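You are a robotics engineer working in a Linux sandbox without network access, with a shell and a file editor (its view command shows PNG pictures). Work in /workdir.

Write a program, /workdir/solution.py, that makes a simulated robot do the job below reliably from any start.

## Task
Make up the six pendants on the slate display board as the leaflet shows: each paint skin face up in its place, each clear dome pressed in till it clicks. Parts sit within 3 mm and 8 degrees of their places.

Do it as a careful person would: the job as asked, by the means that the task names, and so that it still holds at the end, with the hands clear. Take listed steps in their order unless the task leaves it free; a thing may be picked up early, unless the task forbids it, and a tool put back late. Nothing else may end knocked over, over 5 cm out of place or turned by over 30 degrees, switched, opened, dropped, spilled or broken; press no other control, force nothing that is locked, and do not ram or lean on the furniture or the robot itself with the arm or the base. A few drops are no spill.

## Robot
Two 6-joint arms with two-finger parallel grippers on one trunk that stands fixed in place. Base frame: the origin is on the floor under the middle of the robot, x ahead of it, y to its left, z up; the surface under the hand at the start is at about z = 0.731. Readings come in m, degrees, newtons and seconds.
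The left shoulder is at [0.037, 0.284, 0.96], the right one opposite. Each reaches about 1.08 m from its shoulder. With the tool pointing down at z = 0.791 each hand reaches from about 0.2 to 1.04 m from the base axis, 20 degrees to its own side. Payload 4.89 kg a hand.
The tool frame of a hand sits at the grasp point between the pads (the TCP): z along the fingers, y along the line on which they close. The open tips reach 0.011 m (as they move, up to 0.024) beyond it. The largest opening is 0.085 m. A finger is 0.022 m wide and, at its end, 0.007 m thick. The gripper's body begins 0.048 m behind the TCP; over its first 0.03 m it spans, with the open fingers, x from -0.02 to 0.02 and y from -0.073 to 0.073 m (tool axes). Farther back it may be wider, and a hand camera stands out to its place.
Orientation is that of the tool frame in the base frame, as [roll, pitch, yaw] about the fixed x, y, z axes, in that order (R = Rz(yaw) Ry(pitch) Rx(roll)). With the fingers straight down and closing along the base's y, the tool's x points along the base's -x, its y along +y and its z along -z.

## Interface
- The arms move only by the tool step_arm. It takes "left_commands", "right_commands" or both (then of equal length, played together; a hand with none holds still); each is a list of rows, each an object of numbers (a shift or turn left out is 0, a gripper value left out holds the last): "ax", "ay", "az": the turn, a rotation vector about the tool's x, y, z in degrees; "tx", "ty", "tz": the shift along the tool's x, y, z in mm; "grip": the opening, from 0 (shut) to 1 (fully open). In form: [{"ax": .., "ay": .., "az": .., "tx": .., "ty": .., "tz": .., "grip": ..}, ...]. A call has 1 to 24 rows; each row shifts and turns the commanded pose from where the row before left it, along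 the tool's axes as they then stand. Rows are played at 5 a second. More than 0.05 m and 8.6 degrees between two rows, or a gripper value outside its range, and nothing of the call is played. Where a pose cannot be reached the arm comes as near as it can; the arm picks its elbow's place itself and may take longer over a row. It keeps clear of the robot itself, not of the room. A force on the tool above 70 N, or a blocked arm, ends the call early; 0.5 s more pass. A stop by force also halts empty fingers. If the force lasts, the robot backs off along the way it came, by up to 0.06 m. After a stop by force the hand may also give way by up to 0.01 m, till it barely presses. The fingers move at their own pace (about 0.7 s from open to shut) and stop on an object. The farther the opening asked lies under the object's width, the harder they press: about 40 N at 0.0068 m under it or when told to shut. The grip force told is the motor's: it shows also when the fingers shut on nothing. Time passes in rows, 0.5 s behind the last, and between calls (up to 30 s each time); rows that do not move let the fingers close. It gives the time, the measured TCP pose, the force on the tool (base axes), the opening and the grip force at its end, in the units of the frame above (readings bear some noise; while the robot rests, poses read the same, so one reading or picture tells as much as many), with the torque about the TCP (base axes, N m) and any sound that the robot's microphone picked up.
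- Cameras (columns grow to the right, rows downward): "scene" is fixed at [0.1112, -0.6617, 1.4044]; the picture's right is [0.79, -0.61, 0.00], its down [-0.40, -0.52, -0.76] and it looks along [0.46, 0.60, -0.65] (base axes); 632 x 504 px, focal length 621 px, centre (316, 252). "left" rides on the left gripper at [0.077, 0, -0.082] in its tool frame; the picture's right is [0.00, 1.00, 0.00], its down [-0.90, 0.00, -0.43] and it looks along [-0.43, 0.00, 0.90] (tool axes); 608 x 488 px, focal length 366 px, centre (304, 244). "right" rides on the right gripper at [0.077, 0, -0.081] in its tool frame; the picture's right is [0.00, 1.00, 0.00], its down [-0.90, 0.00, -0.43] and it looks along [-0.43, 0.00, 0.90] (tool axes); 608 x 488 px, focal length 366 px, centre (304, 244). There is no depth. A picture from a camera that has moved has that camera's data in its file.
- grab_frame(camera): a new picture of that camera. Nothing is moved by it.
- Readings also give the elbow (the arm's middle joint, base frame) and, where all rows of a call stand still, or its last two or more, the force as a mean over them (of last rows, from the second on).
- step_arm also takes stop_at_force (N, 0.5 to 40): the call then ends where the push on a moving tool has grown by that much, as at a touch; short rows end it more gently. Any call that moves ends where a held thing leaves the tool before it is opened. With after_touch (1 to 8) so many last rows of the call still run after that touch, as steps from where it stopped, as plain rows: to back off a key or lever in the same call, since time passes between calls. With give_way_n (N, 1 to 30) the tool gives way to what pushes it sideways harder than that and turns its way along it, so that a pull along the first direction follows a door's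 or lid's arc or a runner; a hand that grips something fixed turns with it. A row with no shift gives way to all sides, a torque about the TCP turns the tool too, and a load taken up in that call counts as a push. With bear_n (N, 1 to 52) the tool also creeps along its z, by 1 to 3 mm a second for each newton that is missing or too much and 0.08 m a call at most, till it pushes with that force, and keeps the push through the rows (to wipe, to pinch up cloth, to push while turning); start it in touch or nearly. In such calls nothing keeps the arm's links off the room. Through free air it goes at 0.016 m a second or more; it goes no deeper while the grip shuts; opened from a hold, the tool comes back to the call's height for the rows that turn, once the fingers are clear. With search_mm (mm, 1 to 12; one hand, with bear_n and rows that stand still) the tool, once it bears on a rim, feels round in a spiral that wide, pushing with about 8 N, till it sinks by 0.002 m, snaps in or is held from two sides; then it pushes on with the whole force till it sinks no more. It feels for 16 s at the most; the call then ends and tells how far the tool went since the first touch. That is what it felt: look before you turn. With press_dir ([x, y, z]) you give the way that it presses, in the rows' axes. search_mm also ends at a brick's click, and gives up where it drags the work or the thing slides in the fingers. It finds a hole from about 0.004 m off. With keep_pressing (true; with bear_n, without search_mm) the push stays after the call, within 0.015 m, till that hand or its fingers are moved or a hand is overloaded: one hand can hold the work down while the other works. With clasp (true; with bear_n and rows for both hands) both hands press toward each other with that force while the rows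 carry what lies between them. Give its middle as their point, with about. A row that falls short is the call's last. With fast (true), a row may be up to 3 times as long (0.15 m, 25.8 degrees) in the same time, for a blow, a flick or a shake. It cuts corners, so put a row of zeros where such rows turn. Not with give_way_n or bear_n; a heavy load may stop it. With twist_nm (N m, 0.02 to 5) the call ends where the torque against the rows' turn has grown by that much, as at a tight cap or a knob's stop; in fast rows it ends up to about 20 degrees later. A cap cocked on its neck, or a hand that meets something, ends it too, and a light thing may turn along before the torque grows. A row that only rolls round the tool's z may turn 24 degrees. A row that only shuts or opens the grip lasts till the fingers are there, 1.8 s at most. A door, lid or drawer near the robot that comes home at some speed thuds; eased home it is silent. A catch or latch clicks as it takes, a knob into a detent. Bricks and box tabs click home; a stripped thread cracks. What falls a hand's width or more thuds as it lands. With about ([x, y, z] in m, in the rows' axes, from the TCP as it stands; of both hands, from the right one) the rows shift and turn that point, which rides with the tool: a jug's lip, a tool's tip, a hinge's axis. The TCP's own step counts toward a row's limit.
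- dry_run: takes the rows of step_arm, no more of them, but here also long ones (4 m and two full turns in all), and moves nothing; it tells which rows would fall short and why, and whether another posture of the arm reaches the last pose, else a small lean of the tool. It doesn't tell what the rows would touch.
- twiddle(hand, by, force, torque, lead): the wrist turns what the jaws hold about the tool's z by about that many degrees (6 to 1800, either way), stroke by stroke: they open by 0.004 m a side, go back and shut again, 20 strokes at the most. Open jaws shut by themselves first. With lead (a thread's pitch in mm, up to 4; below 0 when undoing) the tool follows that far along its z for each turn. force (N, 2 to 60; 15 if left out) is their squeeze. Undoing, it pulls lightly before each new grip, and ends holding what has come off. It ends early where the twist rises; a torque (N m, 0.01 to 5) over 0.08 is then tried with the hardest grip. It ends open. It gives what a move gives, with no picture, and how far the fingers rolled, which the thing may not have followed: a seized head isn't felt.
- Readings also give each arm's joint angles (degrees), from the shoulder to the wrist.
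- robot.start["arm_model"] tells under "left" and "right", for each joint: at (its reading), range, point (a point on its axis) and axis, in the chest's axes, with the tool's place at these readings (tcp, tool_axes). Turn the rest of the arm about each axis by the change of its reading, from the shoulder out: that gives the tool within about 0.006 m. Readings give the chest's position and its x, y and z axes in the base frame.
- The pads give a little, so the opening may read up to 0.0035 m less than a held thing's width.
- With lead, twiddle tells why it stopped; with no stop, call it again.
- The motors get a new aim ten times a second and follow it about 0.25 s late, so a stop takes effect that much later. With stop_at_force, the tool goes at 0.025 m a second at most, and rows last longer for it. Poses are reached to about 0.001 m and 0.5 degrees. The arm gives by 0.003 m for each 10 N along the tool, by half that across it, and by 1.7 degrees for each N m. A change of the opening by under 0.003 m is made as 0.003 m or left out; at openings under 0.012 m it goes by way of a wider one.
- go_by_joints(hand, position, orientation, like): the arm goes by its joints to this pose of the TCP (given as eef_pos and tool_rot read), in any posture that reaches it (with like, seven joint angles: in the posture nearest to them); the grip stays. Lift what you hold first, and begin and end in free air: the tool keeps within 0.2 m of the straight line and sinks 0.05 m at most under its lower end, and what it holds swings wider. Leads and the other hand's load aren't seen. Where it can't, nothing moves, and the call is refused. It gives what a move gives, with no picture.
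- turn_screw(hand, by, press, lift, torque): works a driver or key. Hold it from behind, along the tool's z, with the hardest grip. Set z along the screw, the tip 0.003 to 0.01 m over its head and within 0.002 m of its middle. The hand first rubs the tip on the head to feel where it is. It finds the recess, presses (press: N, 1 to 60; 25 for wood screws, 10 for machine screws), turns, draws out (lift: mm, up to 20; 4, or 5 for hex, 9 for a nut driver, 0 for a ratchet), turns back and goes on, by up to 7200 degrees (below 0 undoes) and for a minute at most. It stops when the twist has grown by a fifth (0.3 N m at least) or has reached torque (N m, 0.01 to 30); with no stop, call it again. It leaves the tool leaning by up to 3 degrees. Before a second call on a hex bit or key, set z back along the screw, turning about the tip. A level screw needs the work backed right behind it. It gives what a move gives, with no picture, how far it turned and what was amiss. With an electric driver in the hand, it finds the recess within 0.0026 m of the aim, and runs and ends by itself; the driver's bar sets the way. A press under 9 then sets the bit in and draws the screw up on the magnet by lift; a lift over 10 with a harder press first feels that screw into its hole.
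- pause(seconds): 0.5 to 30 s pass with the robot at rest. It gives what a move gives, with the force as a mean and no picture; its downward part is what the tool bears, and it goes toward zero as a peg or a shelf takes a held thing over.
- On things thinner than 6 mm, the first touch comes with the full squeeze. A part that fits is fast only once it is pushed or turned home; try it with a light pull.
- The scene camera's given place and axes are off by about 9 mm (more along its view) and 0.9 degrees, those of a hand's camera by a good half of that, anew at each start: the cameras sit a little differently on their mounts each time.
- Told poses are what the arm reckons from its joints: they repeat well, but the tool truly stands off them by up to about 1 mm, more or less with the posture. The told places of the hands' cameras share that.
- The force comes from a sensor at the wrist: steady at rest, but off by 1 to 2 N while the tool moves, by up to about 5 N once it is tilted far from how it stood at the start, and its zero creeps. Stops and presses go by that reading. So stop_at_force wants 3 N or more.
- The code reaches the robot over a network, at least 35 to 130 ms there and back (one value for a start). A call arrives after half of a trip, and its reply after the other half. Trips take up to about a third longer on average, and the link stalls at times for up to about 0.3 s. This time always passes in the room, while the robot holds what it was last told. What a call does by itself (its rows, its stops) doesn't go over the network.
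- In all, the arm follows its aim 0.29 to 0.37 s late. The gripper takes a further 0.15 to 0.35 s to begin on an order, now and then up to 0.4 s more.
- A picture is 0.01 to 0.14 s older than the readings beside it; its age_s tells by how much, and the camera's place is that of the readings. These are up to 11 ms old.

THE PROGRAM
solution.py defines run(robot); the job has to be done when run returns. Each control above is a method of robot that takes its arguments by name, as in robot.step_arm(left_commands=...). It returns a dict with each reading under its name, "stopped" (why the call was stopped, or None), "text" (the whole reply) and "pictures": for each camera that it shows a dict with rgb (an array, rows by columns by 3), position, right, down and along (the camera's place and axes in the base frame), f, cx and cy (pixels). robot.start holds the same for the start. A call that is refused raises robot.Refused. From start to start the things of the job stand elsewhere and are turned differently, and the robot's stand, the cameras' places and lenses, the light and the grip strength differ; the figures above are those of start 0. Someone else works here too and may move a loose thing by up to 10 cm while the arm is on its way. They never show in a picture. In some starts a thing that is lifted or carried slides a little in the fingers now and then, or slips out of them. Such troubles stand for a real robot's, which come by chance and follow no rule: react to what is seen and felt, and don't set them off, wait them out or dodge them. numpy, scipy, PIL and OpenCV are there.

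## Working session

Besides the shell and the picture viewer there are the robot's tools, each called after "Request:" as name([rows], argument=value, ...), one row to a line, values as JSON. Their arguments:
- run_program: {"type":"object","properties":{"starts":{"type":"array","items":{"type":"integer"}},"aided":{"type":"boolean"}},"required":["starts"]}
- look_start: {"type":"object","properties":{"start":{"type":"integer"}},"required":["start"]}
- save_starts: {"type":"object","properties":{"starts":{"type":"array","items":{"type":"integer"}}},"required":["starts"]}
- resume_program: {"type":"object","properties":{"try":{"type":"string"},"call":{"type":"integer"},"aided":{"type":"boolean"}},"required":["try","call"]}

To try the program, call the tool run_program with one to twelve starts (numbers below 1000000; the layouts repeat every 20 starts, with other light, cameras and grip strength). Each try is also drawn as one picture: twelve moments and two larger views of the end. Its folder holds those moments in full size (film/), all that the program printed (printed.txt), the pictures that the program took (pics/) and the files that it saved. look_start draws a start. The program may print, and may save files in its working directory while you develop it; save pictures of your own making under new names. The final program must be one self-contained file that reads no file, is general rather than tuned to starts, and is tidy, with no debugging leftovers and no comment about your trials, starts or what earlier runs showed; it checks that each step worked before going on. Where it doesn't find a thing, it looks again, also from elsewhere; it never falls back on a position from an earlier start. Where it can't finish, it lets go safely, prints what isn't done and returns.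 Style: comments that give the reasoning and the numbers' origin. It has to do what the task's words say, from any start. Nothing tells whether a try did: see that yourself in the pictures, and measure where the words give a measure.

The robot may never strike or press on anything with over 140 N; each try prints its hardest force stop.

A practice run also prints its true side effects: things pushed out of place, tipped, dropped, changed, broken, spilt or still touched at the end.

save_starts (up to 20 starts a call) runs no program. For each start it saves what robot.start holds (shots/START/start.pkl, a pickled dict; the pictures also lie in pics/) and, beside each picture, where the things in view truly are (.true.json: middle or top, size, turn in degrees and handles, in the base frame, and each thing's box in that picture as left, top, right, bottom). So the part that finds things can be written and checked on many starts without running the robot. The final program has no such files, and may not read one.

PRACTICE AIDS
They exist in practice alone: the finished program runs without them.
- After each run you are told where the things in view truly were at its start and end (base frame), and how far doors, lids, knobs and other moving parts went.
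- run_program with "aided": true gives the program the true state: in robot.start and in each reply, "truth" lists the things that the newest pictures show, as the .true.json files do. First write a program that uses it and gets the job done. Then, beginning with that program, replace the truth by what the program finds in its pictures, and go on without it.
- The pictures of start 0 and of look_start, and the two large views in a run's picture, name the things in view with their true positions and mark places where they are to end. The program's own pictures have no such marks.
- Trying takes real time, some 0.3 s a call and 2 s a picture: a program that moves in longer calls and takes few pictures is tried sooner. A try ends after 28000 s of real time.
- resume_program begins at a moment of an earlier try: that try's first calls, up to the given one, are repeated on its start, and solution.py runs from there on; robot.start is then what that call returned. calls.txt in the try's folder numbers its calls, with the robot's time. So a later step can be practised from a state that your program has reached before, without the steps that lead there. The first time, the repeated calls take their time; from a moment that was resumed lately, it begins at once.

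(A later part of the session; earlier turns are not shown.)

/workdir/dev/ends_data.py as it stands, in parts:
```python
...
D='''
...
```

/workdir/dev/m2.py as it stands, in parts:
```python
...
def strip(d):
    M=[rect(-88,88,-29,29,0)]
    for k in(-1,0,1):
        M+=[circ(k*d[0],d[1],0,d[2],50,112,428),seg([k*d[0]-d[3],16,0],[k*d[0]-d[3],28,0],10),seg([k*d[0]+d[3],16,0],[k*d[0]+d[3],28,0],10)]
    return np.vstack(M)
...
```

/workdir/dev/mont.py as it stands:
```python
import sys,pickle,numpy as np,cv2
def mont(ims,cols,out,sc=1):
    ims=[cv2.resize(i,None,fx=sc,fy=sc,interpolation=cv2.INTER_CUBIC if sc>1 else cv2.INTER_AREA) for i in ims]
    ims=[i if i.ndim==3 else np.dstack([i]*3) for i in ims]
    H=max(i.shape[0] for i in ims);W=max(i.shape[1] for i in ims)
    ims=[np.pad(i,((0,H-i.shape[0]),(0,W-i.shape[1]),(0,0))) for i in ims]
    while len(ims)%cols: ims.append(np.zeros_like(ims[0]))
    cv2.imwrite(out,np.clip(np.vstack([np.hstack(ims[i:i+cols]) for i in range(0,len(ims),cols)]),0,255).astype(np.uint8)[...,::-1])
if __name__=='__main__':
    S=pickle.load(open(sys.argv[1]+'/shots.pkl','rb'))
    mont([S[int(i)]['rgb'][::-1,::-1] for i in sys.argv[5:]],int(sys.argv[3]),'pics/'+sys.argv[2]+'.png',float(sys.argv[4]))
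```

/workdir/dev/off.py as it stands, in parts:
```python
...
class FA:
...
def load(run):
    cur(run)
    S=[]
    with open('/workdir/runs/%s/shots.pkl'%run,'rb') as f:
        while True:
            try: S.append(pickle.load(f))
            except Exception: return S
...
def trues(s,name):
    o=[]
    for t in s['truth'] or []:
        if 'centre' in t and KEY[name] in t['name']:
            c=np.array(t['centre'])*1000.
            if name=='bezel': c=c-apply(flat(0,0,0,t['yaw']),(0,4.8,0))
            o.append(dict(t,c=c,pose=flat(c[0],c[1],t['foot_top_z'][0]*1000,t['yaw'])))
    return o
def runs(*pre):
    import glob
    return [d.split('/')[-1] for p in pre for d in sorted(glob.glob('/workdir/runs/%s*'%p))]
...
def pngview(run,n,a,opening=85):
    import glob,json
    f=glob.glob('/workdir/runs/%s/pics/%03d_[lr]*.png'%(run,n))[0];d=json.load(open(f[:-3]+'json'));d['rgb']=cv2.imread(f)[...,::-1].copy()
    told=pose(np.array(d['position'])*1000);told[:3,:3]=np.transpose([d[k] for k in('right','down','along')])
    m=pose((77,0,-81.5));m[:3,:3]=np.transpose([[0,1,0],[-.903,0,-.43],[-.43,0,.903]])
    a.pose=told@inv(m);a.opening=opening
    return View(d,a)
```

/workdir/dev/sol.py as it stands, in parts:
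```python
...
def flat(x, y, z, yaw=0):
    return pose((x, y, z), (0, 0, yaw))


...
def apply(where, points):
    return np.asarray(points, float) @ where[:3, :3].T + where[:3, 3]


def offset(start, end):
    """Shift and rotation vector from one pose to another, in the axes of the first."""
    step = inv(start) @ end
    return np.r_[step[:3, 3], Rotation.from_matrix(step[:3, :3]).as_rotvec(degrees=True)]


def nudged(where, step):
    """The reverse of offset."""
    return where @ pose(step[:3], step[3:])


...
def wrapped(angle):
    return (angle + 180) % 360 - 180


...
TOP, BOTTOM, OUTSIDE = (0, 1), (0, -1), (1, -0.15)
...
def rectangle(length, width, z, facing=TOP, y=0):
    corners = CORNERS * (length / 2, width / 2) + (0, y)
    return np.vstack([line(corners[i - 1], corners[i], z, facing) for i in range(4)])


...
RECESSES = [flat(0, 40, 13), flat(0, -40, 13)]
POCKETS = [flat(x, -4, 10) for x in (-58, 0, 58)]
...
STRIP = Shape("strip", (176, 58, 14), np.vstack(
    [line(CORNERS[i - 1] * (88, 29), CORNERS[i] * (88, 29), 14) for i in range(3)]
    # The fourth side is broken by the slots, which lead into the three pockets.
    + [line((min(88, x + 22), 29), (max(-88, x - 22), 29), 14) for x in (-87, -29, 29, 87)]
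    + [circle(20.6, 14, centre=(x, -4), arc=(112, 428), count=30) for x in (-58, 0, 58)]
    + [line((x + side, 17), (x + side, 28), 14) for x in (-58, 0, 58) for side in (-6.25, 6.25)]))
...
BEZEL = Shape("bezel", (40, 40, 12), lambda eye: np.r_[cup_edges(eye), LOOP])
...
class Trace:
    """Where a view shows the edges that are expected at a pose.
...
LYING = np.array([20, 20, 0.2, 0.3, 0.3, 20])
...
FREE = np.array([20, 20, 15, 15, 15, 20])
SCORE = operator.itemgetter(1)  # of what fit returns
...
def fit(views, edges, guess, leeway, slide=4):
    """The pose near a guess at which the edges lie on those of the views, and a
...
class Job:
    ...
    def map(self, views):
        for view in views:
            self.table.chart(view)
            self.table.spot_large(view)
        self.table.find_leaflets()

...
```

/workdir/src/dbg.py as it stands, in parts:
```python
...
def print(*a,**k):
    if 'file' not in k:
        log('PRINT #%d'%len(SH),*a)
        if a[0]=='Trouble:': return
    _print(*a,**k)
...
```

```bash
cd /workdir/dev; cat > t91.py <<'E'
# offsets of strips and bezels from their nominal places on the board, from the last two pictures (sub-mm)
from off import *
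from ends_data import D
import glob,re,collections
for l in D.strip().split('\n'):
    v=np.array(l.split(),float);n=int(v[0]);b=v[1:4];S=v[8:].reshape(6,3)
    yaw=b[2] if abs(wrapped(S[0,2]-b[2]))<90 else b[2]+180
    run=runs('05[89]_start%d'%n)[0]
    zs={440:734,441:738,442:739,443:735,444:744,445:750,446:751,447:751,448:736,449:746,450:746,451:737,452:738,453:745,454:748,455:735,456:742,457:741,458:750,459:744}
    nums=sorted(int(f.split('/')[-1].split('_')[0]) for f in glob.glob('/workdir/runs/%s/pics/*.png'%run))[-2:]
    out=[]
    for k in nums:
        view=pngview(run,k,FA());g=flat(b[0],b[1],zs[n]-9,yaw)
        places=[r@p for r in RECESSES for p in POCKETS]
        def moved(e,w): return np.c_[apply(w,e[:,:3]),e[:,3:6]@w[:3,:3].T,e[:,6:]@w[:3,:3].T]
        outer=np.r_[rectangle(210,170,18),rectangle(210,170,0,OUTSIDE)]
        whole=np.vstack([outer]+[moved(BEZEL.outline,p) for p in places]+[moved(STRIP.edges[:60],r) for r in RECESSES])
        w0,s0=fit([view],whole,g,FREE,12)
        wb,sb=fit([view],outer,w0,FREE,0)
        E=[]
        for p in places:
            w,s=fit([view],BEZEL.outline,wb@p,LYING,4);E.append(offset(wb@p,w)[:2])
        out.append((np.array(E),sb,Trace(view,outer,wb).share))
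    E=np.mean([o[0] for o in out],0)
    print(n,'bezel |off|',norm(E,axis=1),'views differ by %.1f'%norm(out[0][0]-out[1][0],axis=1).max(),'board sc',np.round([o[1] for o in out],2),np.round([o[2] for o in out],2),'mean base',E.mean(0)@flat(0,0,0,yaw)[:2,:2].T)
E
python t91.py
cat > t92.py <<'E'
from off import *
for r in runs('050'):
    try: S=load(r)
    except Exception as e: print(e);continue
    last=None
    for i,s in enumerate(S):
        T=sorted(tuple(np.round(t['c'][:2])) for t in trues(s,'strip') if t['c'][2]-s['z']>17 and t['c'][2]-s['z']<23)
        if len(T)==2 and T!=last: print(r,i,np.array(T).ravel(),s['why'],s['held'] and s['held'][0],sum(se for n,w,c,se in s['things']));last=T
    print([t for t in S[-1]['truth'] if 'board' in t['name'] or 'strip' in t['name'] or 'red' in t['name']][:4]) if r.endswith('429') else 0
E
python t92.py
```

```text
440 bezel |off| [1.12 1.18 0.82 1.52 1.34 1.29] views differ by 0.3 board sc [0.87 0.86] [0.9  0.86] mean base [1.14 0.2 ]
441 bezel |off| [2.08 1.96 2.36 1.91 1.84 2.12] views differ by 1.4 board sc [0.68 0.63] [0.98 1.  ] mean base [1.62 0.86]
442 bezel |off| [1.12 0.49 0.39 1.29 1.28 0.71] views differ by 1.7 board sc [0.69 0.77] [0.94 0.87] mean base [ 0.77 -0.2 ]
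443 bezel |off| [1.41 1.55 0.98 0.84 1.05 1.6 ] views differ by 0.3 board sc [0.93 0.77] [0.9  0.86] mean base [ 0.77 -0.92]
444 bezel |off| [1.83 1.62 0.59 2.93 2.04 0.81] views differ by 4.7 board sc [0.6  0.56] [0.97 0.9 ] mean base [-1.47 -0.24]
445 bezel |off| [0.66 1.06 1.22 0.61 1.27 1.13] views differ by 0.2 board sc [0.89 0.82] [1. 1.] mean base [0.78 0.39]
446 bezel |off| [0.92 0.47 0.12 1.03 1.68 1.73] views differ by 0.6 board sc [0.81 0.79] [0.96 1.  ] mean base [0.57 0.63]
447 bezel |off| [1.91 2.51 0.64 2.75 1.63 1.04] views differ by 4.3 board sc [0.66 0.55] [0.93 0.88] mean base [ 0.39 -1.33]
448 bezel |off| [3.07 2.75 2.41 1.49 1.52 2.17] views differ by 3.3 board sc [0.65 0.33] [0.95 0.88] mean base [ 0.91 -1.97]
449 bezel |off| [1.38 1.1  1.59 1.03 1.94 2.42] views differ by 1.7 board sc [0.89 0.53] [0.96 0.89] mean base [1.12 0.73]
450 bezel |off| [1.83 1.37 0.38 2.98 1.92 0.73] views differ by 5.0 board sc [0.56 0.55] [0.93 0.87] mean base [-1.45 -0.26]
451 bezel |off| [0.03 1.13 0.42 1.03 1.48 1.55] views differ by 4.1 board sc [0.96 0.51] [0.98 0.94] mean base [-0.68 -0.28]
452 bezel |off| [0.88 1.58 2.01 1.06 1.68 1.5 ] views differ by 3.0 board sc [0.49 0.54] [0.92 0.85] mean base [ 0.21 -1.26]
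453 bezel |off| [0.98 1.4  1.41 1.96 1.16 0.56] views differ by 0.8 board sc [0.9  0.74] [0.98 1.  ] mean base [ 0.3  -1.09]
454 bezel |off| [2.2  2.92 1.81 0.9  2.6  1.27] views differ by 4.4 board sc [0.59 0.58] [0.92 1.  ] mean base [-0.87 -1.33]
455 bezel |off| [1.14 0.54 0.86 1.23 1.49 1.64] views differ by 0.4 board sc [0.95 0.82] [0.91 0.87] mean base [ 0.67 -0.81]
456 bezel |off| [1.63 0.85 1.31 1.44 1.36 0.74] views differ by 0.2 board sc [0.96 0.87] [0.96 0.89] mean base [ 1.15 -0.1 ]
457 bezel |off| [1.33 0.78 1.21 1.91 1.98 1.73] views differ by 1.6 board sc [0.95 0.72] [0.91 0.87] mean base [ 0.99 -1.06]
458 bezel |off| [0.56 0.86 0.65 1.2  0.95 0.64] views differ by 0.7 board sc [0.84 0.88] [0.93 0.88] mean base [ 0.68 -0.11]
459 bezel |off| [0.25 0.7  0.83 0.78 0.86 1.1 ] views differ by 1.5 board sc [0.9  0.73] [0.99 0.86] mean base [0.67 0.14]
050_start417 43 [561. 219. 639. 229.] secure/sits/look_twice None 1
050_start417 139 [561. 219. 640. 229.] examine/measure/look_twice None 15
050_start424 43 [572. 203. 589. 125.] secure/sits/look_twice None 1
050_start424 139 [572. 203. 590. 124.] examine/measure/look_twice None 15
050_start424 154 [573. 202. 591. 124.] examine/measure/look_twice None 18
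050_start429 35 [581. 130. 661. 133.] secure/sits/look_twice None 1
050_start429 126 [581. 130. 662. 133.] examine/measure/look_twice None 15
050_start429 131 [581. 130. 662. 132.] examine/measure/look_twice None 16
050_start429 146 [582. 131. 662. 132.] examine/measure/look_twice None 19
[{'name': 'slate display board', 'centre': [0.621, 0.132, 0.745], 'size': [0.21, 0.17, 0.018], 'yaw': -88.0, 'tilt': 0, 'foot_top_z': [0.736, 0.754]}, {'name': 'display strip', 'centre': [0.662, 0.132, 0.756], 'size': [0.176, 0.058, 0.014], 'yaw': -88.0, 'tilt': 0, 'foot_top_z': [0.749, 0.763]}, {'name': 'display strip', 'centre': [0.582, 0.131, 0.756], 'size': [0.176, 0.058, 0.014], 'yaw': -88.0, 'tilt': 0, 'foot_top_z': [0.749, 0.763]}, {'name': 'red paint skin disc', 'centre': [0.657, 0.189, 0.764], 'size': [0.034, 0.034, 0.004], 'yaw': -87.0, 'tilt': 0, 'foot_top_z': [0.762, 0.766]}]
050_start431 35 [501. 270. 519. 191.] secure/sits/look_twice None 1
050_start431 147 [501. 270. 519. 192.] examine/measure/look_twice None 15
050_start431 162 [502. 270. 519. 192.] examine/measure/look_twice None 18
```

```bash
cd /workdir/dev; nproc; cat > t91.py <<'E'
# offsets of bezels from their nominal places on the board, from the last two pictures (sub-mm)
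from off import *
from ends_data import D
import glob,multiprocessing as mp
zs={440:734,441:738,442:739,443:735,444:744,445:750,446:751,447:751,448:736,449:746,450:746,451:737,452:738,453:745,454:748,455:735,456:742,457:741,458:750,459:744}
places=[r@p for r in RECESSES for p in POCKETS]
outer=np.r_[rectangle(210,170,18),rectangle(210,170,0,OUTSIDE)]
def moved(e,w): return np.c_[apply(w,e[:,:3]),e[:,3:6]@w[:3,:3].T,e[:,6:]@w[:3,:3].T]
whole=np.vstack([outer]+[moved(BEZEL.outline,p) for p in places]+[moved(STRIP.edges[:60],r) for r in RECESSES])
def one(l):
    v=np.array(l.split(),float);n=int(v[0]);b=v[1:4];S=v[8:].reshape(6,3)
    yaw=b[2] if abs(wrapped(S[0,2]-b[2]))<90 else b[2]+180
    run=runs('05[89]_start%d'%n)[0];rng=np.random.default_rng(0)
    nums=sorted(int(f.split('/')[-1].split('_')[0]) for f in glob.glob('/workdir/runs/%s/pics/*.png'%run))[-2:]
    out=[];g=flat(b[0],b[1],zs[n]-9,yaw)
    for k in nums:
        view=pngview(run,k,FA())
        w0,s0=max((fit([view],whole,nudged(g,rng.normal(0,1,6)*[3,3,5,.5,.5,.7]),FREE,8) for _ in range(25)),key=SCORE)
        wb,sb=max((fit([view],outer,nudged(w0,rng.normal(0,1,6)*[1,1,1,.2,.2,.2]),FREE,0) for _ in range(12)),key=SCORE)
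        E=[offset(wb@p,max((fit([view],BEZEL.outline,wb@p,LYING,s) for s in (0,4)),key=SCORE)[0])[:2] for p in places]
        out.append((np.array(E),sb))
    E=np.mean([o[0] for o in out],0)
    T=np.array([apply(inv(g@p),(*s[:2],0))[:2] for p,s in zip(places,S)])
    return n,E,T,'%d bezel |off| %s views differ by %.1f board sc %s'%(n,norm(E,axis=1),norm(out[0][0]-out[1][0],axis=1).max(),np.round([o[1] for o in out],2))
if __name__=='__main__':
    Rr=mp.Pool().map(one,D.strip().split('\n'))
    for r in Rr: print(r[3])
    E=np.array([r[1] for r in Rr]);T=np.array([r[2] for r in Rr])
    print('max',norm(E,axis=2).max(),'rounded skin truth minus picture bezel: mean',(T-E).mean((0,1)),'std',(T-E).std((0,1)))
    for r in Rr:
        if r[0] in (442,446,457): print(r[0],(r[2]-r[1]).ravel())
E
time python t91.py
```

```text
2
440 bezel |off| [1.12 1.18 0.83 1.52 1.34 1.29] views differ by 0.3 board sc [0.87 0.86]
441 bezel |off| [1.77 1.39 1.5  1.3  1.25 0.8 ] views differ by 0.4 board sc [0.95 0.87]
442 bezel |off| [1.49 1.14 1.21 1.63 1.53 0.92] views differ by 0.4 board sc [0.7  0.82]
443 bezel |off| [1.41 1.55 0.98 0.84 1.05 1.61] views differ by 0.3 board sc [0.93 0.77]
444 bezel |off| [1.05 1.32 1.17 1.12 1.17 1.31] views differ by 0.2 board sc [0.86 0.78]
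445 bezel |off| [0.65 1.06 1.22 0.61 1.27 1.13] views differ by 0.2 board sc [0.89 0.82]
446 bezel |off| [0.93 0.47 0.12 1.03 1.68 1.73] views differ by 0.6 board sc [0.81 0.79]
447 bezel |off| [1.08 1.19 1.51 0.63 1.53 1.58] views differ by 0.3 board sc [0.89 0.82]
448 bezel |off| [1.43 1.25 1.02 0.81 1.02 1.13] views differ by 0.4 board sc [0.95 0.8 ]
449 bezel |off| [1.03 1.12 0.72 1.24 1.6  1.72] views differ by 0.4 board sc [0.9  0.74]
450 bezel |off| [0.89 1.66 1.64 1.07 1.   1.14] views differ by 0.2 board sc [0.84 0.73]
451 bezel |off| [1.19 0.13 1.4  1.23 1.69 0.95] views differ by 0.2 board sc [0.96 0.86]
452 bezel |off| [0.22 1.13 1.74 0.29 1.22 1.92] views differ by 0.3 board sc [0.7  0.85]
453 bezel |off| [0.7  1.37 1.51 1.76 1.14 0.5 ] views differ by 0.3 board sc [0.9 0.9]
454 bezel |off| [1.09 0.98 0.82 1.34 0.59 1.55] views differ by 0.7 board sc [0.81 0.7 ]
455 bezel |off| [1.14 0.53 0.86 1.22 1.49 1.64] views differ by 0.3 board sc [0.95 0.82]
456 bezel |off| [1.63 0.85 1.31 1.44 1.36 0.74] views differ by 0.2 board sc [0.96 0.87]
457 bezel |off| [1.16 1.08 1.48 1.58 1.67 1.62] views differ by 0.4 board sc [0.95 0.8 ]
458 bezel |off| [0.55 0.85 0.65 1.2  0.95 0.64] views differ by 0.7 board sc [0.84 0.88]
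459 bezel |off| [0.86 0.56 1.24 1.21 1.31 1.34] views differ by 0.3 board sc [0.91 0.89]
max 1.9167599686921133 rounded skin truth minus picture bezel: mean [0.12 0.01] std [0.7  0.69]
442 [ 1.1   0.38  0.22  0.22 -0.43  0.56  0.58  0.72  1.78  1.1   0.38  0.95]
446 [ 0.9   2.41  1.64  0.61  0.04  0.21 -0.18  0.37  0.7   0.71  0.4   0.54]
457 [-0.5  -0.01  0.3   1.02 -0.27  0.57  0.32 -1.02  1.55 -0.37  0.89  1.56]
real	0m38.384s
user	1m5.736s
sys	0m0.117s
```

```bash
cd /workdir && cmp solution.py bak/solution_final.py && echo same && python3 -m py_compile solution.py && wc -l solution.py && grep -nE "open\(|pickle|imwrite|np\.save|truth|\.json" solution.py | head
```

```text
same
2088 solution.py
```

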